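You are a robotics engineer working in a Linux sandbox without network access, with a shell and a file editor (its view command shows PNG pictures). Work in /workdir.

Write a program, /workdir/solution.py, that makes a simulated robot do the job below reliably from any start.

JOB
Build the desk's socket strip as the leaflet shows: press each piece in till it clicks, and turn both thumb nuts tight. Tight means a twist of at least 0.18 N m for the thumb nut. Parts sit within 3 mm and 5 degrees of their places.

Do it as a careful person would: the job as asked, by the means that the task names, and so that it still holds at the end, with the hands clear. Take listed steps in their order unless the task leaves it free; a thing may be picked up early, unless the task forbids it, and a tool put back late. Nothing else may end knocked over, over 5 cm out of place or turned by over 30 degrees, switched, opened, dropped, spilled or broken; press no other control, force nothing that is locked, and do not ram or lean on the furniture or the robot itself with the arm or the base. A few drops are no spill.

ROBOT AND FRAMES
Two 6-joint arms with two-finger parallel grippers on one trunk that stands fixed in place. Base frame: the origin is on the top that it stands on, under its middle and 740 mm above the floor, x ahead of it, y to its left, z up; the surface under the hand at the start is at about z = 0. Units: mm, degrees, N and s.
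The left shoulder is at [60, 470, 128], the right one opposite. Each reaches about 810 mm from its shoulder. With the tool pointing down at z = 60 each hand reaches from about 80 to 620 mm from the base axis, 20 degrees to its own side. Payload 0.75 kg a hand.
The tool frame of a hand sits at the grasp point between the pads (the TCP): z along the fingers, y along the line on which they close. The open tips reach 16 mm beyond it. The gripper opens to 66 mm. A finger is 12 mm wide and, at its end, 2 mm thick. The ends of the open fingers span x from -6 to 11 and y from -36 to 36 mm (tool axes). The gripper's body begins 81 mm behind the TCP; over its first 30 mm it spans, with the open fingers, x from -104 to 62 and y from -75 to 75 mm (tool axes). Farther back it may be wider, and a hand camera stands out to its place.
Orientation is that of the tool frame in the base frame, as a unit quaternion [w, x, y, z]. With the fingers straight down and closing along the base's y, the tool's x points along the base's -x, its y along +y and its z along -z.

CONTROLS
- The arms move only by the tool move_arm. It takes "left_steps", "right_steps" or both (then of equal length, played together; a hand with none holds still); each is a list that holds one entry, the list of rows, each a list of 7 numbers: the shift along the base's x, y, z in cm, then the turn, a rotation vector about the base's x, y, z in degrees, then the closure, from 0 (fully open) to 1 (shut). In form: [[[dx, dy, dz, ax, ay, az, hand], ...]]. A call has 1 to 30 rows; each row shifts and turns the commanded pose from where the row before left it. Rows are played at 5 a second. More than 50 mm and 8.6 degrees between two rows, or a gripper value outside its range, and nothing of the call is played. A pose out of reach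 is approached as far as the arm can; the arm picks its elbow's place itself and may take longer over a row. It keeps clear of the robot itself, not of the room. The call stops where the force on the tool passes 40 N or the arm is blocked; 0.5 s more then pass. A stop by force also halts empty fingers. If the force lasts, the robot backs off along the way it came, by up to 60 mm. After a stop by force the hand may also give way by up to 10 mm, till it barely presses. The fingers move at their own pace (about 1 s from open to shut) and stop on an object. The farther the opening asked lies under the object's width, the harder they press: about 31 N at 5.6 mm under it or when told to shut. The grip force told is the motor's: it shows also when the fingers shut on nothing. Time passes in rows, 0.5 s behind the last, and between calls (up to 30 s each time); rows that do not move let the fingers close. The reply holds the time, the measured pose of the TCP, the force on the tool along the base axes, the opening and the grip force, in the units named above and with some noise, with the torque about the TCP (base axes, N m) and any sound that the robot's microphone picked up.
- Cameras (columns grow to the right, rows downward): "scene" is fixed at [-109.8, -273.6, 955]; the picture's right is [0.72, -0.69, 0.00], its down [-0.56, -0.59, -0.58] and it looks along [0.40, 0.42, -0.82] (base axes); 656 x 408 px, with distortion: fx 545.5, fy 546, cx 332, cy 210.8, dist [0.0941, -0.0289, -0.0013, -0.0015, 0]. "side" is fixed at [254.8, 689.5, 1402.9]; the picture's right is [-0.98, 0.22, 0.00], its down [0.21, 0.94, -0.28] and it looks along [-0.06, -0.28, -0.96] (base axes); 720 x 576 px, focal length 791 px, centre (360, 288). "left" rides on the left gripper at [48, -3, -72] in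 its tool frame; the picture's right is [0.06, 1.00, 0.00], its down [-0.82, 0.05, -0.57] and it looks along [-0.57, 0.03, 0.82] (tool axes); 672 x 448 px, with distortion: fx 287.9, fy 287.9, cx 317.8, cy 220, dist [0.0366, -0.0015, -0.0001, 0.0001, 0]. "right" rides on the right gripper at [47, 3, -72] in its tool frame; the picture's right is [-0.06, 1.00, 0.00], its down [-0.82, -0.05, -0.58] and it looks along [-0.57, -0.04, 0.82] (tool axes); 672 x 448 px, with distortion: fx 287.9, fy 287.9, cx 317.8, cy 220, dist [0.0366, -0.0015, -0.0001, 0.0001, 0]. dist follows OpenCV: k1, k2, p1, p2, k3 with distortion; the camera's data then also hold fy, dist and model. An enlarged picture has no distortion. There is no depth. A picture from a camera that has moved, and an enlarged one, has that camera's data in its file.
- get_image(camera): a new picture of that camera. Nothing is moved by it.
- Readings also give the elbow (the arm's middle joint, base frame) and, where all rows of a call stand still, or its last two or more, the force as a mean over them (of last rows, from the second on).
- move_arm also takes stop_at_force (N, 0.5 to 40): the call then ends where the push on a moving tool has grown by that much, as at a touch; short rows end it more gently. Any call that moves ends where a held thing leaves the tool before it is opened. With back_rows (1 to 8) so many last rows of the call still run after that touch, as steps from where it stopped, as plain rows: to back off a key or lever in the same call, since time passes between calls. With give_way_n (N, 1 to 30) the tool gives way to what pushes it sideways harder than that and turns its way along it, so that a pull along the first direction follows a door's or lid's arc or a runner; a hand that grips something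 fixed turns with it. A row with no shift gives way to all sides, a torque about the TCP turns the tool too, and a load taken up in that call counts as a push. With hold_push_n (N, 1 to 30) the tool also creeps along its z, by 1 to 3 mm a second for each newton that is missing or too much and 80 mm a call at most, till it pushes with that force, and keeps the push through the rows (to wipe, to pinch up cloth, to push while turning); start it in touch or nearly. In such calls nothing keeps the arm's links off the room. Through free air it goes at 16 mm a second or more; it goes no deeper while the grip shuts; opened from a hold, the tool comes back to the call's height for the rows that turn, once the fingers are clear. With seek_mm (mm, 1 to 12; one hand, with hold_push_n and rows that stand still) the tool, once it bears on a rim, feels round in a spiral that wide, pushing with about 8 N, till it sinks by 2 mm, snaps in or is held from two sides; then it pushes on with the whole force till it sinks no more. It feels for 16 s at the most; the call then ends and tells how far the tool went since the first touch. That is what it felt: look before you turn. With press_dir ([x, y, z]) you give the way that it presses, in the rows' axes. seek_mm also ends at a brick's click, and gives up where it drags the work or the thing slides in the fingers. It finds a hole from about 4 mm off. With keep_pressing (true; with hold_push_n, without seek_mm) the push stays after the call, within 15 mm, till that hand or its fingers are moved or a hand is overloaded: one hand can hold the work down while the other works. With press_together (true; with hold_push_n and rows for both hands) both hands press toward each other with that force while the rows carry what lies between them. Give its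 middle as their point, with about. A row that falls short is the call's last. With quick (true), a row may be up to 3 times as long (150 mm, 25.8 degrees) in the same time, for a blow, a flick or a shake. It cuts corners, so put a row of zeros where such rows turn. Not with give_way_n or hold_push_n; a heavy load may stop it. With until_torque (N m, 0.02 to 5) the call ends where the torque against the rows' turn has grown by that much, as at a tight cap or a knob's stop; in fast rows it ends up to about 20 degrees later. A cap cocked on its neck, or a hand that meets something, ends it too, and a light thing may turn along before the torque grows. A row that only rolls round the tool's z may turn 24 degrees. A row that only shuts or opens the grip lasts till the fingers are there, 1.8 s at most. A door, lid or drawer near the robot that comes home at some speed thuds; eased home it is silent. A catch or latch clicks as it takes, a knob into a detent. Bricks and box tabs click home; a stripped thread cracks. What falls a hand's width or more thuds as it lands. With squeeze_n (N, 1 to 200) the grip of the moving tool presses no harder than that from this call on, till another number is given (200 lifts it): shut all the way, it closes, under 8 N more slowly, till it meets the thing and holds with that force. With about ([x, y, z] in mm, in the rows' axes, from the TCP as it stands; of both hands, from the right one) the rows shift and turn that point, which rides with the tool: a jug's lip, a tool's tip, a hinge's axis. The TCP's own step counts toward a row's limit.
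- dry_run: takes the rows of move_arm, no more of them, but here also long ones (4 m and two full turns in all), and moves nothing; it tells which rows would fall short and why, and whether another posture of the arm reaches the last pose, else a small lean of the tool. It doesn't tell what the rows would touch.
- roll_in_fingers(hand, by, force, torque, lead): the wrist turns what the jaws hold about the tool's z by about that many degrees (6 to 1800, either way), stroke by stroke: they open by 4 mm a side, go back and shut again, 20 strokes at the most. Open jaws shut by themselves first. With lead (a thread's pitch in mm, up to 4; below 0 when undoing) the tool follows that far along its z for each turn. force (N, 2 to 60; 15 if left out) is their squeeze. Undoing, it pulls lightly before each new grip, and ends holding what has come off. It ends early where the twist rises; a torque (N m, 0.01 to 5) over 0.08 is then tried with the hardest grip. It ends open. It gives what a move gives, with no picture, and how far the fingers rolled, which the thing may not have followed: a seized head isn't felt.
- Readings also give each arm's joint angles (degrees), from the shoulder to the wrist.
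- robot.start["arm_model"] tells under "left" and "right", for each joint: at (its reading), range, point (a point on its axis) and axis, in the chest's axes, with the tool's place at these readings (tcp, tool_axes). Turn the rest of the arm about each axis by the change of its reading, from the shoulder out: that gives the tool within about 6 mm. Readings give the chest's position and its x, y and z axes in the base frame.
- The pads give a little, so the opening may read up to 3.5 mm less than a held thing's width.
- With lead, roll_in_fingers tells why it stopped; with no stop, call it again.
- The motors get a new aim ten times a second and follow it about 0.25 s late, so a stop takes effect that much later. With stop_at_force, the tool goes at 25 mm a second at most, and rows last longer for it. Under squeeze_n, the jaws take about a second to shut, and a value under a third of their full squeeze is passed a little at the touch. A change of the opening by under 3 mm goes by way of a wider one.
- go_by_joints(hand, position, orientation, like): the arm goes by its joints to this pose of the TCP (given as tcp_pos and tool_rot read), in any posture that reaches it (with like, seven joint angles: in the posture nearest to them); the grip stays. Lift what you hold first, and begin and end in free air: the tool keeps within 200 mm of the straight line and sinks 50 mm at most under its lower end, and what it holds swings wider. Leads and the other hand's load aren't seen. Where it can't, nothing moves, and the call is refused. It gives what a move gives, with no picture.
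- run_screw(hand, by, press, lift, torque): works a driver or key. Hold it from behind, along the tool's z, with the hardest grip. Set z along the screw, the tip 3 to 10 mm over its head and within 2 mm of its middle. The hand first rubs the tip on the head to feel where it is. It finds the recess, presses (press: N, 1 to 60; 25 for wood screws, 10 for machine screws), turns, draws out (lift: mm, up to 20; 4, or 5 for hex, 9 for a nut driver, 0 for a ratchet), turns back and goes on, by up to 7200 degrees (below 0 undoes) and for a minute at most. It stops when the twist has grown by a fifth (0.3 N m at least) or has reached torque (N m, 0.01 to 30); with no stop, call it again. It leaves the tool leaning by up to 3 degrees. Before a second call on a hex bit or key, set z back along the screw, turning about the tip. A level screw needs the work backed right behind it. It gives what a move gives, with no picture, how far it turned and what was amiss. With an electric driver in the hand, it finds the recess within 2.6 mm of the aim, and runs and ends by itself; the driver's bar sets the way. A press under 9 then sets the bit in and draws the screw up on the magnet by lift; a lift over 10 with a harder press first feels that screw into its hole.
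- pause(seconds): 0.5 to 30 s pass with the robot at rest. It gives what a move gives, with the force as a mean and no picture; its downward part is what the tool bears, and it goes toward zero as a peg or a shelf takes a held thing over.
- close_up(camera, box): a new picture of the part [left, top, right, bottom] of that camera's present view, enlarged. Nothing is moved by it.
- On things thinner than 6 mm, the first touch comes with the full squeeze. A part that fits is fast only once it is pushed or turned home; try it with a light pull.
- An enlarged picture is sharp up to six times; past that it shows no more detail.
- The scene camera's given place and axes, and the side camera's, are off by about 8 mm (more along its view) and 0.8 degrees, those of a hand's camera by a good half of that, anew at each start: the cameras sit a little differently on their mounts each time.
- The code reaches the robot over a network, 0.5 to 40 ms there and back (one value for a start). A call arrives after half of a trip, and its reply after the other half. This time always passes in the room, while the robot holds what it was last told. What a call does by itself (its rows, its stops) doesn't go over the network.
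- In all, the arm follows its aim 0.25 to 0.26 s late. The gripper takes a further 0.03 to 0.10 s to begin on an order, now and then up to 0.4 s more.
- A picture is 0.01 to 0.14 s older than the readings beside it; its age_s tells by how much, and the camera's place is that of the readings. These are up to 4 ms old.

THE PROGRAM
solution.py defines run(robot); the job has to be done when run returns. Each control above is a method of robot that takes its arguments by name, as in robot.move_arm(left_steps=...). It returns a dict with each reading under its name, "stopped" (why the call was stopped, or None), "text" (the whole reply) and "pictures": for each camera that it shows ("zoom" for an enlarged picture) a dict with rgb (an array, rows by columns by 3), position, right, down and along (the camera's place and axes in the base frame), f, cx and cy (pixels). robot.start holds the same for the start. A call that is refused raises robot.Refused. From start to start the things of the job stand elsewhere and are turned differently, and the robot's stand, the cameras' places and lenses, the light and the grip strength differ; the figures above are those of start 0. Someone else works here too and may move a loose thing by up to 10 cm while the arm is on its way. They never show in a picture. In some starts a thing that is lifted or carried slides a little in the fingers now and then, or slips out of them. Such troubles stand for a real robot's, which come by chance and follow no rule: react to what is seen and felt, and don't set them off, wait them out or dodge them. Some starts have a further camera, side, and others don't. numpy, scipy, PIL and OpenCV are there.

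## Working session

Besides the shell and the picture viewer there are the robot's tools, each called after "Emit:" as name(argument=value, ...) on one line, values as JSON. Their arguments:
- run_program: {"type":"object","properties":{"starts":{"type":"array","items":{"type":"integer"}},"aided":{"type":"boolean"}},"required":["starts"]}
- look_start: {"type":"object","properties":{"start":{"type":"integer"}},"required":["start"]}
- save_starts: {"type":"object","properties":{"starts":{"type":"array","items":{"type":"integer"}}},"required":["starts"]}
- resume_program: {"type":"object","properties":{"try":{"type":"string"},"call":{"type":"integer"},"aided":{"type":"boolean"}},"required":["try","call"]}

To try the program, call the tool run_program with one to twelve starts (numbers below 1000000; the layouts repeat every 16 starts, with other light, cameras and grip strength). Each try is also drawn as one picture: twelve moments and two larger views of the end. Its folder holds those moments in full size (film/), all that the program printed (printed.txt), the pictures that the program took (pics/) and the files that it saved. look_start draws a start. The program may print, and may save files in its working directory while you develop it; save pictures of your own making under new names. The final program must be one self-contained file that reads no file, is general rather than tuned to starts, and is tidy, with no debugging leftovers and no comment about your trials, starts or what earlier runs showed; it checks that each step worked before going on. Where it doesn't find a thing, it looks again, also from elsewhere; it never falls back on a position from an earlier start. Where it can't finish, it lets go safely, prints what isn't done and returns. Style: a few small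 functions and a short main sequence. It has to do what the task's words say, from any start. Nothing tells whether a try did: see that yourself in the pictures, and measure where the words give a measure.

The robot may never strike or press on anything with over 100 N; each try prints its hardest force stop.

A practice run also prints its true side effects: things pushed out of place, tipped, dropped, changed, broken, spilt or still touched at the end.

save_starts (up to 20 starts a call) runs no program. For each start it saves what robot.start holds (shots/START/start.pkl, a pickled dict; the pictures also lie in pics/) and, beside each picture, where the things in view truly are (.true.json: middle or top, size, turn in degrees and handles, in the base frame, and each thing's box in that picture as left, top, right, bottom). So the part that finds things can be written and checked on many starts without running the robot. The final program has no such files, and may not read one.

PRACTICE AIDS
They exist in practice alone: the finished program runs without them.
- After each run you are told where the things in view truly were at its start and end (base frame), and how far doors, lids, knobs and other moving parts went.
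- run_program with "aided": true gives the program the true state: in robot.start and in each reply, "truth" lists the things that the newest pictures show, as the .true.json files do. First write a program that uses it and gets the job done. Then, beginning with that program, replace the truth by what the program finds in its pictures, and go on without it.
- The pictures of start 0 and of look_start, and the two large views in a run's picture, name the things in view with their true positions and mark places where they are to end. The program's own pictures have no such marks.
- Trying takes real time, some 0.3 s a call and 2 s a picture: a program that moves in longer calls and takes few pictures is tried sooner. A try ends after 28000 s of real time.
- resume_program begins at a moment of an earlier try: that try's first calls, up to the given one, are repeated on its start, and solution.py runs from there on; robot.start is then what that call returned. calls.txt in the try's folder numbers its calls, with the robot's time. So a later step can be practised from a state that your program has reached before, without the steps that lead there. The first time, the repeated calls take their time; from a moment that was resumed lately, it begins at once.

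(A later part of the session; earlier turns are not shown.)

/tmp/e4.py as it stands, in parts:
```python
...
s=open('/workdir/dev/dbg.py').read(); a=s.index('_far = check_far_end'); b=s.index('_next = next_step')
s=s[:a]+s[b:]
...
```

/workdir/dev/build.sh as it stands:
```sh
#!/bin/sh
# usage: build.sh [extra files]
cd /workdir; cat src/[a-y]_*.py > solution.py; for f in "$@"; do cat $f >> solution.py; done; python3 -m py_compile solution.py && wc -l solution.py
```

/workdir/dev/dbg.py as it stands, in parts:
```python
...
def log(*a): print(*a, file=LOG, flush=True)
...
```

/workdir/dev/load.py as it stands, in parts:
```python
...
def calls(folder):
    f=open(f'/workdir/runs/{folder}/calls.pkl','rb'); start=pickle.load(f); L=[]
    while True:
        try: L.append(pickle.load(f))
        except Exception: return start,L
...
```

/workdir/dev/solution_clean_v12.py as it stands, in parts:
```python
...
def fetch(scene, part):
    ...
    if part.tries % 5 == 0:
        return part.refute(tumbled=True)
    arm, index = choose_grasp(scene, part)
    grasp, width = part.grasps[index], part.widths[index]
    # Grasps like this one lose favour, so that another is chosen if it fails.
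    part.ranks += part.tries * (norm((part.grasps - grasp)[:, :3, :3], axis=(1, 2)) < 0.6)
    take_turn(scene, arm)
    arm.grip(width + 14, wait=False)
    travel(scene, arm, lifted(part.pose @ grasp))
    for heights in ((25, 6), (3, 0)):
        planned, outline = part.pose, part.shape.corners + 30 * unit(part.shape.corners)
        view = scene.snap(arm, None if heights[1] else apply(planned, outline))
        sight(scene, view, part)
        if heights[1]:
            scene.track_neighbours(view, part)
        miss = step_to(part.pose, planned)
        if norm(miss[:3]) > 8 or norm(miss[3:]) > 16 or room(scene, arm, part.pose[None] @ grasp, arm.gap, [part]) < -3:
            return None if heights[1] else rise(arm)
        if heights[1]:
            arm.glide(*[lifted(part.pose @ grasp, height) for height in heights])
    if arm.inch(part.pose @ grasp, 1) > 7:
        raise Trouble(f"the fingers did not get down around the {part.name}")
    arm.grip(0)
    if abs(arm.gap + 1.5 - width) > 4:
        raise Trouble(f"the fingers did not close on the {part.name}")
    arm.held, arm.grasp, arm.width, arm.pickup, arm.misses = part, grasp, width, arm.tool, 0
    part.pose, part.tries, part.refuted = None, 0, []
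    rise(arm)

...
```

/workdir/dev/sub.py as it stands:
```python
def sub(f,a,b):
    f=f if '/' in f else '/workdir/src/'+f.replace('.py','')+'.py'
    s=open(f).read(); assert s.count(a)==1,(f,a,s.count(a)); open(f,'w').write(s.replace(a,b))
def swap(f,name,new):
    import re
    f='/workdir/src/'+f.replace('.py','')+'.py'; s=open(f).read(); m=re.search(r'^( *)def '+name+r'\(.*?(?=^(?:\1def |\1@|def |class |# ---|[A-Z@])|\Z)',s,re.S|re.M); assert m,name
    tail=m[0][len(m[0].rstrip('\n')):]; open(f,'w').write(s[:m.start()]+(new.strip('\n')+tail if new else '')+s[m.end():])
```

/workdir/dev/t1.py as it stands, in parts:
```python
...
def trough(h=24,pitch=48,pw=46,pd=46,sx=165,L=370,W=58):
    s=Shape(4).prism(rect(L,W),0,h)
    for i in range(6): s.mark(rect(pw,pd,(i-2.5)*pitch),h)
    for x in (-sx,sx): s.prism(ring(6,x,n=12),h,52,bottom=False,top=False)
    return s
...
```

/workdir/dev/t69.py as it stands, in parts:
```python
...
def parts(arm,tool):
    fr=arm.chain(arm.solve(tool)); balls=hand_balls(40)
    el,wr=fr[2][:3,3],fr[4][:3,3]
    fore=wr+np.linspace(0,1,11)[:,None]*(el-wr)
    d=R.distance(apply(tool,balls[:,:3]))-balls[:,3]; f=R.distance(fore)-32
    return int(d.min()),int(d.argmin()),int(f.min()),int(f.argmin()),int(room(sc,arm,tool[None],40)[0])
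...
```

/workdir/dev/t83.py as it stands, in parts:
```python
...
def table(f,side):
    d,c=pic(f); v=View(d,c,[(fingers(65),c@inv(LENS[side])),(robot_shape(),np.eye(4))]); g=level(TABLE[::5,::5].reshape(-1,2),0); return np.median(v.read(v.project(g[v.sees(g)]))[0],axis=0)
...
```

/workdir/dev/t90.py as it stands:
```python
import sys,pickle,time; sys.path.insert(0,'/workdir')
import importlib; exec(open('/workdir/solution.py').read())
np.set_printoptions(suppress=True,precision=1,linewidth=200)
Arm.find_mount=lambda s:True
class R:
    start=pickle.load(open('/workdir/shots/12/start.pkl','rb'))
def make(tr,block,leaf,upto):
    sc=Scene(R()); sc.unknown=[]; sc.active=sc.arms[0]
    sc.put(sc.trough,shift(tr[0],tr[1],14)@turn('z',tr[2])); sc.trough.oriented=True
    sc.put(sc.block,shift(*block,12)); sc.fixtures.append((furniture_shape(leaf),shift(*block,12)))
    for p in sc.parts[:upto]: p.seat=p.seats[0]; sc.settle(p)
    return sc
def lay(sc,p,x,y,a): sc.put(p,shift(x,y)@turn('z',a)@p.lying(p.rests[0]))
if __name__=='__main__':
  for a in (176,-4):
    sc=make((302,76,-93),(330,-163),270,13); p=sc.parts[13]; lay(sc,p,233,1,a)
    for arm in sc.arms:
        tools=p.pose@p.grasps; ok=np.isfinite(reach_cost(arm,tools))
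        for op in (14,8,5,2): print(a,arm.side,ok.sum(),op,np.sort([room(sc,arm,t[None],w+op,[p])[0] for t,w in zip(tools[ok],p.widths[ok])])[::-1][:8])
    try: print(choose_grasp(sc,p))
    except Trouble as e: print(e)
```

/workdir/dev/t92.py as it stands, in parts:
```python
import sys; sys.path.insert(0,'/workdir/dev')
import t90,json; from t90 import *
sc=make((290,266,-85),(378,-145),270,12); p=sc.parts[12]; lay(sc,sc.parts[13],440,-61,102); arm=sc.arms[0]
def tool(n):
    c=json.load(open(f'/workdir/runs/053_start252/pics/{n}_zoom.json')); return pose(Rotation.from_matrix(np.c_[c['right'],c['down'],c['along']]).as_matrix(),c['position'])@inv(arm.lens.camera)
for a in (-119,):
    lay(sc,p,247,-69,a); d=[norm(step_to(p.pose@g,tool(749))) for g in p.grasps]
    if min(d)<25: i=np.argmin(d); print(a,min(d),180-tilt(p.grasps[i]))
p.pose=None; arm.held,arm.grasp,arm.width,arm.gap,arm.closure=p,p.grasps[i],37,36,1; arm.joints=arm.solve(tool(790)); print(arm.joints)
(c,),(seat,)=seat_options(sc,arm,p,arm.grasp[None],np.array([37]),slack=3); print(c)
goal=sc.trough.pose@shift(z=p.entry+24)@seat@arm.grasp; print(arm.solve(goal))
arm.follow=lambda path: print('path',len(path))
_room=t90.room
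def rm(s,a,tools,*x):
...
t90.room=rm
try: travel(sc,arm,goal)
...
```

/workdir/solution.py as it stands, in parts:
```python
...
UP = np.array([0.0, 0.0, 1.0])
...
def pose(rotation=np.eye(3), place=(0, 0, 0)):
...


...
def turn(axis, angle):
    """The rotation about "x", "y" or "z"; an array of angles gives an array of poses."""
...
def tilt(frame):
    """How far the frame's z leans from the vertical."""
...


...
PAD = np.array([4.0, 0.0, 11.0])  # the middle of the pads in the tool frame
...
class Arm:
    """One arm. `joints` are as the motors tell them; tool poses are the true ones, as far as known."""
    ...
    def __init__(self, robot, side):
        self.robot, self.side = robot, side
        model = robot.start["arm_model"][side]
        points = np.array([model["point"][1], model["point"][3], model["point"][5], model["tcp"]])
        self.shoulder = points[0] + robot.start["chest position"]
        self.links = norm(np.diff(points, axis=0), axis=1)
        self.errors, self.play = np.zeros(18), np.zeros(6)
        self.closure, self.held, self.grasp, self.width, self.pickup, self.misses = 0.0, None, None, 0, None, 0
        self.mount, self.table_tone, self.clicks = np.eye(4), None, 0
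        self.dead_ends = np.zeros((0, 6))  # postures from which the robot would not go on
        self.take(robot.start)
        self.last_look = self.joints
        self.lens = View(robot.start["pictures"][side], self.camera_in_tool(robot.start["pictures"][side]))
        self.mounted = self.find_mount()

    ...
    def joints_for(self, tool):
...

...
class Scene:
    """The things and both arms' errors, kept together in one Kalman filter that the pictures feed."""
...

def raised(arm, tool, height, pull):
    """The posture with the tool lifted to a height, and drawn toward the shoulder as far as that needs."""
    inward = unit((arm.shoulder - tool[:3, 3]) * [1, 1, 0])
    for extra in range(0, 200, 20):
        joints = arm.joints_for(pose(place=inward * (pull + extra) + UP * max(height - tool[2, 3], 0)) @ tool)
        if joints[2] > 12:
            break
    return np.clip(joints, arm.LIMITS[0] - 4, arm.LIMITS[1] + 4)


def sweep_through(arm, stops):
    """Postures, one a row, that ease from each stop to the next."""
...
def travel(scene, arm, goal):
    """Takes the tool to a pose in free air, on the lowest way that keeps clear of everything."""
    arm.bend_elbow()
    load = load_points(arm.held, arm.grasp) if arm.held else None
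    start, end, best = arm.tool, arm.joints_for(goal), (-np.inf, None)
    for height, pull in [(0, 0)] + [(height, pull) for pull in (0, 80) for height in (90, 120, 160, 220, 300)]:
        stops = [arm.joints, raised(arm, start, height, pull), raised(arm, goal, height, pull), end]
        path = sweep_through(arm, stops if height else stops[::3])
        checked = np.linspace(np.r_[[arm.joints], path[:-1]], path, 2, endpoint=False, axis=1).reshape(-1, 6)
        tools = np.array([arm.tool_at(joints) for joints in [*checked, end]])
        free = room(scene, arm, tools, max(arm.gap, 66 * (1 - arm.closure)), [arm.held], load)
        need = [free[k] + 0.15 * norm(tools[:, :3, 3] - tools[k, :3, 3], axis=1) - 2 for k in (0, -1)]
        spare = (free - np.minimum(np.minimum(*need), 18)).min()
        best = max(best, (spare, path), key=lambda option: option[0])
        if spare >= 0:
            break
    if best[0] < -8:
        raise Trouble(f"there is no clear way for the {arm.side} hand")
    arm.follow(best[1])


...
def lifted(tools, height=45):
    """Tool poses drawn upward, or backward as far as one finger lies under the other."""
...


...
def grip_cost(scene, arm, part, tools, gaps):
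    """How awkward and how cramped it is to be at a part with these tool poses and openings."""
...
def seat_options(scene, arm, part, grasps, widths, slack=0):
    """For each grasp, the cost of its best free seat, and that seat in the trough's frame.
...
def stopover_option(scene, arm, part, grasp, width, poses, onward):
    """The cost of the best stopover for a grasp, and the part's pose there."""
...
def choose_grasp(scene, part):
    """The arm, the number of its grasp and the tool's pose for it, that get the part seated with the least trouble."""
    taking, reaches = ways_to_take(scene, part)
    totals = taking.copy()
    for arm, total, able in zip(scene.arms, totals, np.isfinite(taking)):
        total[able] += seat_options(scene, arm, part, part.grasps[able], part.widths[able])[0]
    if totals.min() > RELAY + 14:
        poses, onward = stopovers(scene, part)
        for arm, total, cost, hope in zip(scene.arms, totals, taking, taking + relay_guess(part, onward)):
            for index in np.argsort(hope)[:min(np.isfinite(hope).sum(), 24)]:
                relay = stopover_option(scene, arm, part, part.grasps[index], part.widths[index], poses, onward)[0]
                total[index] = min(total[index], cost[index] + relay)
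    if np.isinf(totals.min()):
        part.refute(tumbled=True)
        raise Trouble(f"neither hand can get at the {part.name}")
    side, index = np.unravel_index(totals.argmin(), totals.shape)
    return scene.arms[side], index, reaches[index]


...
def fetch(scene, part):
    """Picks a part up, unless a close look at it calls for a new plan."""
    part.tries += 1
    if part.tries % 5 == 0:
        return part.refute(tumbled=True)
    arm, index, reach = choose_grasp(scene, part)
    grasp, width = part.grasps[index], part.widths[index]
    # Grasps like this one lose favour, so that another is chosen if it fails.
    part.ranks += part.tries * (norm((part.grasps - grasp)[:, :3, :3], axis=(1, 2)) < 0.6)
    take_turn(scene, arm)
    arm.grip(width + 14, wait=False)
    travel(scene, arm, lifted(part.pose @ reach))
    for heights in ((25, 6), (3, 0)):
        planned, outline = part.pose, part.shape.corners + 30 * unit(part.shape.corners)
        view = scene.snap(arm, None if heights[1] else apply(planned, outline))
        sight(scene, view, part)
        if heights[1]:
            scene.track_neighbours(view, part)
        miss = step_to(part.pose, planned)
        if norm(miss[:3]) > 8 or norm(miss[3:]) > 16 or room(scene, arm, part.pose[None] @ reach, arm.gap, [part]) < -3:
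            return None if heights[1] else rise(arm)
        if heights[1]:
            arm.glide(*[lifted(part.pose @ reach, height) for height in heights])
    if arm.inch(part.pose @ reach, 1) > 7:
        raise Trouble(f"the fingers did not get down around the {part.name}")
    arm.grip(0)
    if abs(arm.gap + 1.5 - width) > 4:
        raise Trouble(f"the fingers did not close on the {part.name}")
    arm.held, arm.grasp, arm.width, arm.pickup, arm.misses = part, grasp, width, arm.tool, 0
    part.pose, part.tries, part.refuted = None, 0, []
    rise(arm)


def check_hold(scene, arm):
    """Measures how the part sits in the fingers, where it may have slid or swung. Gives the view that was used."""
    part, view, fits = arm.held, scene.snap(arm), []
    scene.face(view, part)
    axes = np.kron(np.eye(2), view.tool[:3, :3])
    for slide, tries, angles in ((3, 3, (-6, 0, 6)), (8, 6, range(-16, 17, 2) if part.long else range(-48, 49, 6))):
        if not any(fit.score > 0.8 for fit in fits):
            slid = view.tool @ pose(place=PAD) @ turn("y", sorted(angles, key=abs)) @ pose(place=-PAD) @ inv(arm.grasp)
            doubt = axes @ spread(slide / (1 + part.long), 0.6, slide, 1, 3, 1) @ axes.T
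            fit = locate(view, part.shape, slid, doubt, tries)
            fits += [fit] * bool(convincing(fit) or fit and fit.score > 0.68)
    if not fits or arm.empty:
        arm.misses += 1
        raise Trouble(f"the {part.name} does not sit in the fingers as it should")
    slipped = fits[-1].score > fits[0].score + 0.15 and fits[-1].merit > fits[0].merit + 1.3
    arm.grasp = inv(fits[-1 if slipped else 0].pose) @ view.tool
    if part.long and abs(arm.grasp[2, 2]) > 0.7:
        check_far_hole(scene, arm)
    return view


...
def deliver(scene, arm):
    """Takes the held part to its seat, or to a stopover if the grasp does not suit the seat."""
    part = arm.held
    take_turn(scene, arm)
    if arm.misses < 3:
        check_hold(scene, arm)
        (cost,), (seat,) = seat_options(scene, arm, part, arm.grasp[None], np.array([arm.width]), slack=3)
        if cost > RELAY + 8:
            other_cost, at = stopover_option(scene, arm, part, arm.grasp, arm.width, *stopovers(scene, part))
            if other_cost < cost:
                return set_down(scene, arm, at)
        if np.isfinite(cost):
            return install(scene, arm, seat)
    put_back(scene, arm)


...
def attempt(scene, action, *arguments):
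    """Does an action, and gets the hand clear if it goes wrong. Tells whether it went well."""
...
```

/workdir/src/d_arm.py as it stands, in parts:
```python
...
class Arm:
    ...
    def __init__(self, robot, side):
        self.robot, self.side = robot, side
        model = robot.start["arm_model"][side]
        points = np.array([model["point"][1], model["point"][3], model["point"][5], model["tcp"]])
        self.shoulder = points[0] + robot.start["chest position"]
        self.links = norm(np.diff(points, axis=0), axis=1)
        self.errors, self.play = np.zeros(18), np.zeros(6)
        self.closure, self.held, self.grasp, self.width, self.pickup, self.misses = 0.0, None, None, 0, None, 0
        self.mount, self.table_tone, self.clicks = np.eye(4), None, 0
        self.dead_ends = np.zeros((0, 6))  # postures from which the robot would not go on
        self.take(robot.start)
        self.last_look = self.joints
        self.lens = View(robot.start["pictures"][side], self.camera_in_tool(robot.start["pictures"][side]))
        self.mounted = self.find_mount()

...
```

```bash
cd /workdir/dev && python3 - <<'EOF'
from sub import *
sub('f_plan','''def raised(arm, tool, height, pull):
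    """The posture with the tool lifted to a height, and drawn toward the shoulder as far as that needs."""
''','''def raised(arm, tool, height, pull, bend):
    """The posture with the tool lifted to a height, and drawn toward the shoulder as far as that needs.

    The wrist is bent by `bend` at most: the less it is, the more room the hand has to roll past the forearm.
    """
''')
sub('f_plan','''            break
    return np.clip(joints,''','''            break
    joints[4] = min(joints[4], bend)
    return np.clip(joints,''')
sub('f_plan','''    for height, pull in [(0, 0)] + [(height, pull) for pull in (0, 80) for height in (90, 120, 160, 220, 300)]:
        stops = [arm.joints, raised(arm, start, height, pull), raised(arm, goal, height, pull), end]
        path = sweep_through(arm, stops if height else stops[::3])
''','''    detours = [(height, pull, bend) for pull, bend in ((0, 180), (80, 180), (0, 55))
               for height in (90, 120, 160, 220, 300)]
    for detour in [None] + detours:
        path = sweep_through(arm, [arm.joints, *(raised(arm, tool, *detour) for tool in (start, goal) if detour), end])
''')
sub('f_plan','''    if best[0] < -8:
''','''    if best[0] < -8:
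        arm.dead_ends = np.r_[arm.dead_ends, [end]]
''')
sub('d_arm','# postures from which the robot would not go on','# postures that it could not get to, or not get on from')
EOF
cd /workdir; dev/build.sh; awk 'length>120' solution.py; timeout 60 python3 dev/t92.py | tail -7; grep -n "count = int(abs(angle)" -B3 -A4 src/d_arm.py; grep -n "Refused\|refus" -B6 -A6 runs/053_start244/calls.txt | tr '\n' ';' | cut -c1-600
cat > dev/cfg_tip.py <<'EOF'
RESUME=None; UPTO=None
TIP=[0]
def ways_to_take(scene, part):
    tip=TIP[0]
    reaches = part.grasps @ pose(place=PAD) @ turn("x", tip) @ pose(place=-PAD - UP * abs(tip) / 5)
    return np.max([[grip_cost(scene, arm, part, part.pose @ reaches, part.widths + opening) + 3 * part.ranks
                         + 2 * (arm is not scene.active) for arm in scene.arms] for opening in (14, 2)], axis=0), reaches
def fit_part(scene, part):
    for _ in range(2):
        if not scene.trough.oriented: attempt(scene, next_step, part)
    for k,tip in ((13,12),(12,-20),(7,12),(2,-12)):
        TIP[0]=tip; log('TIP',tip)
        for _ in range(2):
            if not any(a.held for a in scene.arms) and not scene.parts[k].missing: attempt(scene, fetch, scene.parts[k])
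        for a in scene.arms:
            if a.held: attempt(scene, check_hold, a); log('   gap after', a.gap); a.held and attempt(scene, put_back, a)
    scene.parts = []
    return False
EOF
dev/build.sh dev/dbg.py dev/cfg_tip.py
```

```text
1800 solution.py
    40.0 9.0 -8.0 [-19.9  10.2  95.4 -21.8 119.7 152.1] [230.2 339.6 220. ]
    40.0 9.0 -4.0 [-19.9   8.1  82.3 -26.5 124.  144.4] [251.3 322.  281.1]
    40.0 9.0 6.0 [-23.2  31.3  88.2 -22.1  97.  154.7] [314.2 279.7  93.6]
    40.0 9.0 6.0 [-23.2  31.2  88.1 -22.1  97.  154.6] [314.6 279.4  94.4]
    40.0 9.0 9.0 [-23.2  31.3  88.2 -22.1 105.7 154.7] [293.7 290.9 113.1]
    40.0 9.0 9.0 [-23.2  31.3  88.2 -22.1 105.7 154.7] [293.7 290.9 113.1]
path 36
187-
188-    def roll(self, angle, pace, **options):
189-        """Turns the last joint alone, `pace` degrees a row. Gives the reason if that ends early."""
190:        count = int(abs(angle) / pace) + 1
191-        step = np.r_[0, 0, 0, self.aim(self.joints)[:3, 2] * angle / count]
192-        return self.send([step] * count + [np.zeros(6)], **options)["stopped"]
193-
194-    def grip(self, gap, wait=True):
1933 solution.py
```

Emit:
run_program(starts=[243,247], aided=true)

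```text
start 243: the program ran to its end; ended at 212 s after 105 calls; force stops 0; side effects: none; picture: runs/054_start243/film.png
truly, at the start (base frame, mm): socket trough middle [222.0, 153.0, 26.0], turned -96.0 degrees; face frame middle [334.0, 169.0, 8.0], turned -87.0 degrees; black switch module middle [426.0, 373.0, 19.0], turned 171.0 degrees; grey fuse module middle [186.0, 393.0, 17.0], turned -93.0 degrees; white socket module middle [535.0, 451.0, 17.0], turned -144.0 degrees; red socket module middle [395.0, 449.0, 17.0], turned 77.0 degrees; green charging module middle [81.0, 303.0, 17.0], turned -79.0 degrees; blue network module middle [293.0, 451.0, 17.0], turned -130.0 degrees; thumb nut middle [106.0, 49.0, 8.0], turned 141.0 degrees; yellow network insert middle [93.0, -65.0, 15.0], turned 22.0 degrees; thumb nut middle [342.0, -164.0, 8.0], turned 84.0 degrees; yellow network insert middle [291.0, -220.0, 15.0], turned 144.0 degrees; white charger middle [132.0, -187.0, 12.0], turned -18.0 degrees; black charger middle [437.0, -159.0, 12.0], turned 49.0 degrees; orange fuse carrier middle [428.0, 189.0, 15.0], turned 16.0 degrees; blue label bottle middle [370.0, -378.0, 67.0], turned -90.0 degrees
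truly, at the end (base frame, mm): socket trough middle [222.0, 153.0, 26.0], turned -96.0 degrees; face frame middle [334.0, 169.0, 8.0], turned -87.0 degrees; black switch module middle [426.0, 373.0, 19.0], turned 171.0 degrees; grey fuse module middle [186.0, 393.0, 17.0], turned -93.0 degrees; white socket module middle [533.0, 450.0, 17.0], turned -145.0 degrees; red socket module middle [395.0, 449.0, 17.0], turned 77.0 degrees; green charging module middle [81.0, 303.0, 17.0], turned -79.0 degrees; blue network module middle [293.0, 451.0, 17.0], turned -130.0 degrees; thumb nut middle [105.0, 48.0, 8.0], turned 149.0 degrees; yellow network insert middle [93.0, -65.0, 15.0], turned 22.0 degrees; thumb nut middle [342.0, -164.0, 8.0], turned 84.0 degrees; yellow network insert middle [291.0, -220.0, 15.0], turned 144.0 degrees; white charger middle [133.0, -186.0, 12.0], turned -18.0 degrees; black charger middle [439.0, -159.0, 12.0], turned 49.0 degrees; orange fuse carrier middle [428.0, 189.0, 15.0], turned 16.0 degrees; red label bottle middle [280.0, -378.0, 67.0], turned -90.0 degrees
Trouble: the fingers did not close on the white charger.
Trouble: the fingers did not close on the white charger.
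Not fitted: .

start 247: the program ran to its end; ended at 219 s after 113 calls; force stops 0; side effects: none; picture: runs/054_start247/film.png
truly, at the start (base frame, mm): socket trough middle [316.0, 233.0, 26.0], turned -88.0 degrees; face frame middle [454.0, 232.0, 8.0], turned -83.0 degrees; black switch module middle [510.0, 557.0, 19.0], turned -27.0 degrees; grey fuse module middle [212.0, 528.0, 17.0], turned -134.0 degrees; white socket module middle [421.0, 483.0, 17.0], turned -146.0 degrees; red socket module middle [524.0, 472.0, 17.0], turned -155.0 degrees; green charging module middle [212.0, 217.0, 17.0], turned 169.0 degrees; blue network module middle [339.0, 554.0, 17.0], turned -95.0 degrees; thumb nut middle [92.0, 119.0, 8.0], turned 102.0 degrees; yellow network insert middle [331.0, -141.0, 15.0], turned -52.0 degrees; thumb nut middle [202.0, 147.0, 8.0], turned 167.0 degrees; yellow network insert middle [459.0, 19.0, 15.0], turned -91.0 degrees; white charger middle [112.0, -85.0, 12.0], turned -140.0 degrees; black charger middle [505.0, -124.0, 12.0], turned -162.0 degrees; orange fuse carrier middle [206.0, -34.0, 15.0], turned 114.0 degrees; red spray head middle [251.0, -240.0, 37.0], turned -90.0 degrees
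truly, at the end (base frame, mm): socket trough middle [316.0, 233.0, 26.0], turned -88.0 degrees; face frame middle [454.0, 232.0, 8.0], turned -83.0 degrees; black switch module middle [510.0, 557.0, 19.0], turned -27.0 degrees; grey fuse module middle [212.0, 528.0, 17.0], turned -134.0 degrees; white socket module middle [422.0, 482.0, 17.0], turned -146.0 degrees; red socket module middle [524.0, 472.0, 17.0], turned -155.0 degrees; green charging module middle [212.0, 217.0, 17.0], turned 169.0 degrees; blue network module middle [339.0, 554.0, 17.0], turned -95.0 degrees; thumb nut middle [92.0, 116.0, 8.0], turned 104.0 degrees; yellow network insert middle [331.0, -141.0, 15.0], turned -52.0 degrees; thumb nut middle [202.0, 147.0, 8.0], turned 167.0 degrees; yellow network insert middle [459.0, 19.0, 15.0], turned -91.0 degrees; white charger middle [109.0, -85.0, 12.0], turned -139.0 degrees; black charger middle [506.0, -123.0, 12.0], turned -162.0 degrees; orange fuse carrier middle [206.0, -34.0, 15.0], turned 114.0 degrees; red label bottle middle [330.0, -328.0, 67.0], turned -90.0 degrees
Trouble: the fingers did not close on the white charger.
Trouble: the fingers did not close on the white charger.
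Not fitted: .
```

```bash
cd /workdir; for d in $(ls -d runs/054_*); do echo $d; sed -n '/^TIP/,$p' $d/log.txt | grep -v "jpg \(trough\|block\|face\|yellow\|orange\|blue\|red\|green\|grey\|black sw\)" | cut -c1-170; done
```

```text
runs/054_start243
TIP 12
 fetch #32 t=84.8 black charger [ 440.1 -163.2    9.5] yaw 49 tilt 90
     f036_4.jpg black charger s0.69 c0.64 sh1.00 m2.8 [-2.4  8.9  1.2  0.5  0.5  0.6]
     f036_5.jpg black charger s0.28 c0.61 sh0.97 m-2.4 [-0.3 16.2  4.1  0.4 -0.1 -5.1]
     f036_6.jpg black charger s0.55 c0.68 sh1.00 m1.5 [-2.5  9.5  0.7  0.1 -0.   0.6]
     f036_7.jpg black charger s0.50 c0.57 sh0.87 m-0.3 [-3.5 19.8 -0.2  0.3 -0.2  0.5]
     f038_9.jpg black charger s0.83 c0.82 sh1.00 m5.3 [-0.4  0.3  1.5  0.1  0.3 -0.1]
     f038_10.jpg black charger s0.45 c0.75 sh0.81 m0.5 [-0.5  8.7  1.2  0.1 -0.   0.3]
     f038_11.jpg black charger s0.67 c0.85 sh1.00 m3.8 [-0.6  0.5  1.4 -0.1  0.1  0.1]
     f038_12.jpg black charger s0.62 c0.74 sh0.69 m2.0 [-0.6  8.7  1.3  0.1 -0.   0.4]
   -> [('right', 'width', np.float64(37.0), 'gap', 38.0, 'lean', 12)]
     f044_13.jpg black charger s0.64 c0.86 sh1.00 m3.0 [-0.5  2.3 -3.4  2.6  5.   0.2]
     f044_14.jpg black charger s0.63 c0.86 sh1.00 m3.2 [-0.5  2.3 -3.4  2.8  5.   0.2]
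   gap after 38.0
 put_back #44 t=103.7 right
  #47 {'hold_push_n': 2} t: 109.8 | mean force: [0.04, 0.09, 2.63] | finger_gap: 37.9
TIP -20
 fetch #50 t=115.0 white charger [ 127.1 -191.3    9.5] yaw -18 tilt 90
     f052_15.jpg white charger s0.70 c0.99 sh0.98 m3.9 [ 3.7  8.9  5.   0.6 -0.7  0.6]
     f052_16.jpg white charger s0.51 c0.99 sh1.00 m2.0 [ 3.8  8.8  4.8  0.6 -0.7  0.6]
     f052_17.jpg white charger s0.51 c1.00 sh1.00 m2.2 [ 3.9  8.8  4.6  0.6 -0.7  0.6]
     f052_18.jpg white charger s0.49 c1.00 sh1.00 m1.9 [ 3.8  9.   5.   0.6 -0.7  0.7]
     f054_19.jpg white charger s0.76 c0.83 sh1.00 m4.7 [ 0.8 -0.9  0.3 -0.  -0.1 -0.1]
     f054_20.jpg white charger s0.57 c0.84 sh0.93 m2.5 [ 0.7 -0.9  0.3  0.  -0.3  0.2]
     f054_21.jpg white charger s0.54 c0.82 sh1.00 m2.3 [ 0.8 -0.9  0.3  0.  -0.2  0.3]
     f054_22.jpg white charger s0.54 c0.85 sh0.97 m2.4 [ 0.7 -0.8  0.4 -0.  -0.2  0.2]
!! #58 Trouble('the fingers did not close on the white charger')
 recover #58 t=126.8 right
 fetch #62 t=133.6 white charger [ 129.7 -187.7    9.5] yaw -18 tilt 90
     f065_23.jpg white charger s0.76 c0.84 sh1.00 m4.7 [0.  3.  1.3 0.1 0.3 0.3]
     f065_24.jpg white charger s0.53 c0.88 sh1.00 m2.1 [0.2 2.9 1.6 0.1 0.5 0.1]
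     f065_25.jpg white charger s0.57 c0.84 sh1.00 m2.6 [ 0.   3.1  1.3 -0.   0.3 -0.2]
     f065_26.jpg white charger s0.58 c0.86 sh0.98 m2.6 [ 0.1  2.9  1.4  0.   0.3 -0.1]
     f067_27.jpg white charger s0.80 c0.88 sh1.00 m5.2 [-1.  -0.9 -0.1  0.6 -0.1 -0. ]
     f067_28.jpg white charger s0.47 c0.86 sh0.94 m1.6 [-3.7 -0.2  0.5  0.  -0.  -0.2]
     f067_29.jpg white charger s0.60 c0.89 sh1.00 m2.9 [-0.8 -0.7 -0.3  0.1  0.1  0.5]
     f067_30.jpg white charger s0.43 c0.87 sh0.94 m1.2 [-3.9 -0.3  0.6  0.  -0.1 -0.5]
!! #70 Trouble('the fingers did not close on the white charger')
 recover #70 t=147.6 right
TIP 12
 fetch #74 t=154.8 thumb nut [102.3  51.5   8. ] yaw 15 tilt 0
     f076_31.jpg thumb nut s0.72 c0.99 sh1.00 m3.8 [ 3.3  1.4  2.9  0.5  0.1 -0.6]
     f078_32.jpg thumb nut s0.71 c0.98 sh1.00 m3.8 [-0.4 -0.3  1.2 -0.1  0.2 -0.8]
   -> [('right', 'width', np.float64(26.0), 'gap', 24.4, 'lean', 12)]
     f082_33.jpg thumb nut s0.77 c1.00 sh0.97 m4.4 [ 0.2  1.   0.2 -2.6  0.3 -0.4]
     f082_34.jpg thumb nut s0.77 c1.00 sh0.97 m4.4 [ 0.2  1.   0.1 -2.7  0.3 -0.4]
   gap after 24.4
 put_back #82 t=165.3 right
  #85 {'hold_push_n': 2} t: 171.4 | mean force: [-0.14, -0.11, 2.93] | finger_gap: 24.4
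TIP -12
 fetch #88 t=177.1 white socket module [530.1 455.6  17. ] yaw 36 tilt 0
     f091_35.jpg white socket module s0.84 c0.94 sh1.00 m6.7 [ 1.2 -1.1  0.8 -0.2  0.7 -0.3]
     f091_36.jpg white socket module s0.75 c0.94 sh1.00 m5.6 [ 1.2 -1.1  0.8 -0.2  0.7 -0.3]
     f093_37.jpg white socket module s0.73 c0.94 sh1.00 m5.6 [ 0.8 -0.1  0.5  0.1 -0.1  0.1]
     f093_38.jpg white socket module s0.62 c0.94 sh1.00 m4.3 [ 0.8 -0.1  0.4  0.2 -0.   0.1]
   -> [('left', 'width', np.float64(45.0), 'gap', 45.9, 'lean', 12)]
     f098_39.jpg white socket module s0.46 c0.91 sh1.00 m1.5 [-1.7 -0.6 -4.8  0.4 -0.8  0.1]
     f098_40.jpg white socket module s0.46 c0.91 sh1.00 m1.7 [-1.7 -0.7 -4.9  0.5 -0.9  0.1]
   gap after 45.9
 put_back #98 t=194.8 left
  #101 {'hold_push_n': 2} t: 201.0 | mean force: [0.68, -0.05, 1.56] | finger_gap: 45.7
END 105 211.9
runs/054_start247
TIP 12
 fetch #33 t=85.8 black charger [ 513.7 -122.8    9.4] yaw -161 tilt 90
     f036_4.jpg black charger s0.72 c1.00 sh1.00 m4.3 [-4.1 11.  -4.3 -0.2 -0.   1.6]
     f036_5.jpg black charger s0.37 c0.78 sh1.00 m-0.6 [-0.9 11.5  6.4  0.5 -1.4  0.8]
     f036_6.jpg black charger s0.63 c1.00 sh1.00 m3.6 [-4.5 10.7 -4.1 -0.  -0.1  0.6]
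     f036_7.jpg black charger s0.32 c0.76 sh0.99 m-1.1 [-0.4 11.3  5.9  0.3 -0.5  1.6]
   -> []
 fetch #36 t=94.7 black charger [ 512.2 -114.7    9.3] yaw -159 tilt 90
     f038_9.jpg black charger s0.67 c1.00 sh0.84 m4.0 [ 0.8 -2.4 -0.1  0.  -0.  -1.1]
     f038_10.jpg black charger s0.36 c0.87 sh1.00 m-0.3 [ 7.1 -5.5  1.  -0.1 -0.2 -0.9]
     f038_11.jpg black charger s0.59 c1.00 sh1.00 m3.7 [ 1.2 -2.4  0.   0.3  0.  -1.5]
     f038_12.jpg black charger s0.33 c0.95 sh1.00 m0.2 [-2.1 -8.6 -0.4  0.2  0.  -1.2]
     f040_13.jpg black charger s0.68 c1.00 sh0.90 m4.2 [-1.   2.   1.4  0.  -0.2  0.5]
     f040_14.jpg black charger s0.49 c0.98 sh0.99 m2.4 [ 3.8 -1.6 -0.6  0.1 -0.2 -0.4]
     f040_15.jpg black charger s0.55 c1.00 sh1.00 m3.0 [-1.1  1.9  1.5 -0.  -0.3  0.3]
     f040_16.jpg black charger s0.26 c1.00 sh0.95 m0.1 [ 1.7 -1.2 -0.2  0.  -0.2 -6.4]
   -> [('right', 'width', np.float64(37.0), 'gap', 38.4, 'lean', 10)]
     f046_17.jpg black charger s0.70 c1.00 sh0.85 m3.7 [ 2.3 -0.7 -2.7  2.9  2.2 -0.5]
     f046_18.jpg black charger s0.74 c1.00 sh0.81 m3.8 [ 1.7 -0.2 -2.1 -2.7  1.7 -1.1]
   gap after 38.4
 put_back #46 t=103.7 right
  #49 {'hold_push_n': 2} t: 109.8 | mean force: [0.39, 0.52, 2.77] | finger_gap: 38.4
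TIP -20
 fetch #52 t=115.0 white charger [112.  -83.2   9.5] yaw -139 tilt 90
     f054_19.jpg white charger s0.75 c0.97 sh0.97 m4.0 [ 4.3  1.6  5.7 -1.2  0.1  1.6]
     f054_20.jpg white charger s0.53 c0.97 sh1.00 m2.0 [ 2.3  2.2  3.1 -0.2 -0.3  0.8]
     f054_21.jpg white charger s0.51 c1.00 sh1.00 m2.4 [ 2.2  2.1  2.7 -0.4 -0.5  0.8]
     f054_22.jpg white charger s0.51 c1.00 sh1.00 m2.4 [ 2.6  2.   3.1 -0.2 -0.3  0.9]
     f056_23.jpg white charger s0.74 c0.68 sh1.00 m3.7 [-0.3 -1.1 -0.2 -0.2 -0.2 -0. ]
     f056_24.jpg white charger s0.55 c0.70 sh0.96 m1.8 [-0.2 -1.  -0.  -0.3 -0.2  0.5]
     f056_25.jpg white charger s0.53 c0.67 sh1.00 m1.3 [-0.2 -1.1 -0.1 -0.3  0.   0.3]
     f056_26.jpg white charger s0.57 c0.73 sh0.98 m1.9 [ 0.7 -0.8  0.8 -0.3  0.1  0.5]
!! #61 Trouble('the fingers did not close on the white charger')
 recover #61 t=126.9 right
 fetch #65 t=132.8 white charger [115.  -81.    9.6] yaw -138 tilt 90
     f068_27.jpg white charger s0.72 c0.91 sh1.00 m3.6 [-0.7  3.6  6.5  0.5 -0.4  0.2]
     f068_28.jpg white charger s0.57 c0.95 sh1.00 m2.1 [-0.9  3.6  6.7  0.3 -0.4 -0. ]
     f068_29.jpg white charger s0.59 c0.91 sh1.00 m2.1 [-0.8  3.7  6.6  0.3 -0.6 -0.1]
     f068_30.jpg white charger s0.60 c0.94 sh1.00 m2.3 [-0.9  3.6  6.6  0.5 -0.6 -0.1]
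     f070_31.jpg white charger s0.67 c0.90 sh1.00 m3.7 [-0.7  0.2  0.7 -0.6 -0.5  0.1]
     f070_32.jpg white charger s0.59 c0.93 sh0.97 m3.2 [-1.2 -0.   1.   0.2 -0.3  1.1]
     f070_33.jpg white charger s0.57 c0.89 sh1.00 m2.8 [-0.6 -0.1  0.5 -0.1 -0.1  0.2]
     f070_34.jpg white charger s0.65 c0.90 sh0.87 m3.5 [-0.6 -0.1  0.5  0.  -0.1  0.3]
!! #74 Trouble('the fingers did not close on the white charger')
 recover #74 t=148.8 right
TIP 12
 fetch #78 t=155.6 thumb nut [ 93.9 123.    8. ] yaw 0 tilt 0
     f082_35.jpg thumb nut s0.75 c0.99 sh1.00 m4.2 [-0.5 -4.9  0.2 -0.3 -0.2  0.1]
     f084_36.jpg thumb nut s0.76 c0.98 sh1.00 m4.4 [-0.6 -1.1  0.2 -0.4 -0.1  0.1]
   -> [('left', 'width', np.float64(26.0), 'gap', 25.8, 'lean', 13)]
     f089_37.jpg thumb nut s0.61 c1.00 sh1.00 m2.7 [-0.6  1.  -3.1 -2.1 -4.  -0.9]
     f089_38.jpg thumb nut s0.68 c0.97 sh1.00 m3.2 [ 0.8 -0.1 -0.6 -0.4 17.7  4.1]
   gap after 25.8
 put_back #89 t=175.3 left
  #92 {'hold_push_n': 2} t: 181.4 | mean force: [-0.16, -0.52, 1.17] | finger_gap: 25.8
TIP -12
 fetch #95 t=186.6 white socket module [422.1 487.   17. ] yaw 35 tilt 0
     f098_39.jpg white socket module s0.81 c0.94 sh1.00 m6.4 [ 0.8 -2.2 -1.9 -0.  -0.1 -0.7]
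     f098_40.jpg white socket module s0.67 c0.94 sh1.00 m4.6 [ 0.8 -2.4 -1.6  0.6  0.2 -0.5]
     f100_46.jpg white socket module s0.82 c0.94 sh1.00 m6.1 [ 0.2 -0.5 -0.8  0.1  0.  -0.3]
     f100_47.jpg white socket module s0.71 c0.94 sh1.00 m4.8 [ 0.2 -0.5 -0.9  0.1  0.  -0.3]
   -> [('left', 'width', np.float64(45.0), 'gap', 46.8, 'lean', 12)]
     f106_48.jpg white socket module s0.46 c0.94 sh1.00 m1.8 [ 0.3  0.6 -2.5 -1.4 -1.   0.9]
     f106_49.jpg white socket module s0.46 c0.94 sh1.00 m1.8 [ 0.3  0.6 -2.6 -1.4 -1.   0.8]
   gap after 46.8
 put_back #106 t=205.6 left
  #109 {'hold_push_n': 2} t: 211.7 | mean force: [0.23, -0.1, 0.89] | finger_gap: 46.8
END 113 219.4
```

```bash
cd /workdir/dev && python3 - <<'EOF'
from sub import *
swap('h_grasp','ways_to_take','''
def tipped(grasps, tip):
    """Grasps with the tool leaning toward one finger, and drawn back so that this one stays off the table."""
    return grasps @ pose(place=PAD) @ turn("x", tip) @ pose(place=-PAD - UP * abs(tip) / 5)


def ways_to_take(scene, part):
    """What each grasp costs each arm, and by how many degrees the tool is tipped because the place is cramped."""
    costs = {}
    for tip in (0, 12, -12, 20, -20):
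        tools = part.pose @ tipped(part.grasps, tip)
        costs[tip] = np.max([[grip_cost(scene, arm, part, tools, part.widths + opening) + 2 * (arm is not scene.active)
                              for arm in scene.arms] for opening in (14, 2)], axis=0)
        if costs[tip].min() < 35 or part.long:
            break
    tip = min(costs, key=lambda tip: (costs[tip] + 3 * part.ranks).min() + abs(tip))
    return costs[tip] + 3 * part.ranks, tip
''')
sub('h_grasp','''    """The arm, the number of its grasp and the tool's pose for it, that get the part seated with the least trouble."""
    taking, reaches = ways_to_take(scene, part)
    totals = taking.copy()
''','''    """The arm, the number of its grasp and the tool's tip that bring the part to its seat with the least trouble."""
    taking, tip = ways_to_take(scene, part)
    totals, grasps = taking + (np.inf if tip else 0), tipped(part.grasps, tip)
''')
sub('h_grasp','seat_options(scene, arm, part, part.grasps[able], part.widths[able])','seat_options(scene, arm, part, grasps[able], part.widths[able])')
sub('h_grasp','stopover_option(scene, arm, part, part.grasps[index],','stopover_option(scene, arm, part, grasps[index],')
sub('h_grasp','index, reaches[index]','index, tip')
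sub('i_work','''arm, index, reach = choose_grasp(scene, part)
    grasp, width = part.grasps[index], part.widths[index]''','''arm, index, tip = choose_grasp(scene, part)
    grasp, width = tipped(part.grasps[index], tip), part.widths[index] + abs(tip) / 4''')
sub('i_work','arm.grip(width + 14, wait=False)','arm.grip(part.widths[index] + 14, wait=False)')
sub('i_work','travel(scene, arm, lifted(part.pose @ reach))','travel(scene, arm, lifted(part.pose @ grasp))')
sub('i_work','part.pose[None] @ reach, arm.gap','part.pose[None] @ grasp, arm.gap')
sub('i_work','lifted(part.pose @ reach, height)','lifted(part.pose @ grasp, height)')
sub('i_work','arm.inch(part.pose @ reach, 1)','arm.inch(part.pose @ grasp, 1)')
sub('i_work','''    arm.held, arm.grasp, arm.width, arm.pickup, arm.misses = part, grasp, width, arm.tool, 0
''','''    arm.held, arm.grasp, arm.width, arm.askew, arm.pickup, arm.misses = part, grasp, width, bool(tip), arm.tool, 0
''')
sub('i_work','0.6, slide, 1, 3, 1)','0.6, slide, 8 if arm.askew else 1, 3, 1)')
sub('i_work','''np.array([arm.width]), slack=3)
''','''np.array([arm.width]), slack=3)
        cost = np.inf if arm.askew else cost
''')
sub('d_arm','''        self.mount, self.table_tone, self.clicks = np.eye(4), None, 0
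''','''        self.mount, self.table_tone, self.clicks = np.eye(4), None, 0
        self.askew = False  # whether the held part touches the pads with its edges only
''')
sub('d_arm','count = int(abs(angle) / pace) + 1','count = min(int(abs(angle) / pace) + 1, 29)')
EOF
cd /workdir; dev/build.sh; awk 'length>120' solution.py; python3 - <<'EOF'
import pickle
for st,ns in ((243,(58,70)),(247,(61,74))):
    f=open(f'/workdir/runs/054_start{st}/calls.pkl','rb'); pickle.load(f)
    for n in range(1,max(ns)+1):
        r=pickle.load(f)[2]
        if n in ns: print('gap at 20 deg',r['right_finger_gap'])
EOF
cat > dev/t91.py <<'EOF'
import sys; sys.path.insert(0,'/workdir/dev')
import t90; from t90 import *
def follow(s,path,**o): s.joints=np.array(path[-1])
def inch(s,goal,within=.7): s.joints=s.joints_for(goal); return 0
def grip(s,gap,wait=True): s.closure=float(np.clip(1-gap/66,0,1)); s.gap=gap or 38
Arm.follow,Arm.inch,Arm.grip,Arm.press=follow,inch,grip,lambda *a,**k:None
Scene.snap=lambda *a:None; Scene.track_neighbours=lambda *a:None; t90.sight=lambda *a,**k:None; t90.check_hold=lambda *a:None
t90.press_in=lambda *a:print('pressed in')
sc=make((302,76,-93),(380,-145),270,13); p=sc.parts[13]; lay(sc,p,233,1,int(sys.argv[1]))
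for _ in range(4):
    if p.seat is None:
        fetch(sc,p); arm=sc.active; print(arm.side,arm.askew,arm.width); deliver(sc,arm); print(p.pose[:3,3],round(tilt(p.pose)))
EOF
timeout 100 python3 dev/t91.py 176 & timeout 100 python3 dev/t91.py -4 > /tmp/b.txt; wait; cat /tmp/b.txt; diff dev/solution_clean_v12.py solution.py | grep '^>'
```

```text
1807 solution.py
gap at 20 deg 41.1
gap at 20 deg 40.8
gap at 20 deg 41.1
gap at 20 deg 40.6
right True 40.0
[ 150.  -125.     9.5] 90
right False 37.0
pressed in
[300.7  51.5  77. ] 0
right True 40.0
[ 120.  -185.     9.5] 90
right False 37.0
pressed in
[300.7  51.5  77. ] 0
>         self.askew = False  # whether the held part touches the pads with its edges only
>         self.dead_ends = np.zeros((0, 6))  # postures that it could not get to, or not get on from
>         count = min(int(abs(angle) / pace) + 1, 29)
> def raised(arm, tool, height, pull, bend):
>     """The posture with the tool lifted to a height, and drawn toward the shoulder as far as that needs.
> 
>     The wrist is bent by `bend` at most: the less it is, the more room the hand has to roll past the forearm.
>     """
>     joints[4] = min(joints[4], bend)
>     detours = [(height, pull, bend) for pull, bend in ((0, 180), (80, 180), (0, 55))
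>                for height in (90, 120, 160, 220, 300)]
>     for detour in [None] + detours:
>         path = sweep_through(arm, [arm.joints, *(raised(arm, tool, *detour) for tool in (start, goal) if detour), end])
>         arm.dead_ends = np.r_[arm.dead_ends, [end]]
> def tipped(grasps, tip):
>     """Grasps with the tool leaning toward one finger, and drawn back so that this one stays off the table."""
>     return grasps @ pose(place=PAD) @ turn("x", tip) @ pose(place=-PAD - UP * abs(tip) / 5)
> 
> 
> def ways_to_take(scene, part):
>     """What each grasp costs each arm, and by how many degrees the tool is tipped because the place is cramped."""
>     costs = {}
>     for tip in (0, 12, -12, 20, -20):
>         tools = part.pose @ tipped(part.grasps, tip)
>         costs[tip] = np.max([[grip_cost(scene, arm, part, tools, part.widths + opening) + 2 * (arm is not scene.active)
>                               for arm in scene.arms] for opening in (14, 2)], axis=0)
>         if costs[tip].min() < 35 or part.long:
>             break
>     tip = min(costs, key=lambda tip: (costs[tip] + 3 * part.ranks).min() + abs(tip))
>     return costs[tip] + 3 * part.ranks, tip
> 
> 
>     """The arm, the number of its grasp and the tool's tip that bring the part to its seat with the least trouble."""
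>     taking, tip = ways_to_take(scene, part)
>     totals, grasps = taking + (np.inf if tip else 0), tipped(part.grasps, tip)
>         total[able] += seat_options(scene, arm, part, grasps[able], part.widths[able])[0]
>                 relay = stopover_option(scene, arm, part, grasps[index], part.widths[index], poses, onward)[0]
>     return scene.arms[side], index, tip
>     arm, index, tip = choose_grasp(scene, part)
>     grasp, width = tipped(part.grasps[index], tip), part.widths[index] + abs(tip) / 4
>     arm.grip(part.widths[index] + 14, wait=False)
>     arm.held, arm.grasp, arm.width, arm.askew, arm.pickup, arm.misses = part, grasp, width, bool(tip), arm.tool, 0
>             doubt = axes @ spread(slide / (1 + part.long), 0.6, slide, 8 if arm.askew else 1, 3, 1) @ axes.T
>         cost = np.inf if arm.askew else cost
```

```bash
cd /workdir && sed -i 's|part.widths\[index\] + abs(tip) / 4|part.widths[index] + abs(tip) / 5|' src/i_work.py && dev/build.sh && awk 'length>120' solution.py; grep -c "open(\|pickle\|log(" solution.py; grep -n "print(" solution.py; cp solution.py dev/solution_clean_v13.py; rm -rf dev/src_v13; cp -r src dev/src_v13
```

```text
1807 solution.py
1
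1786:        print(f"Trouble: {trouble}.")
1807:    print("The socket strip is built." if finished else f"Not fitted: {left}.")
```

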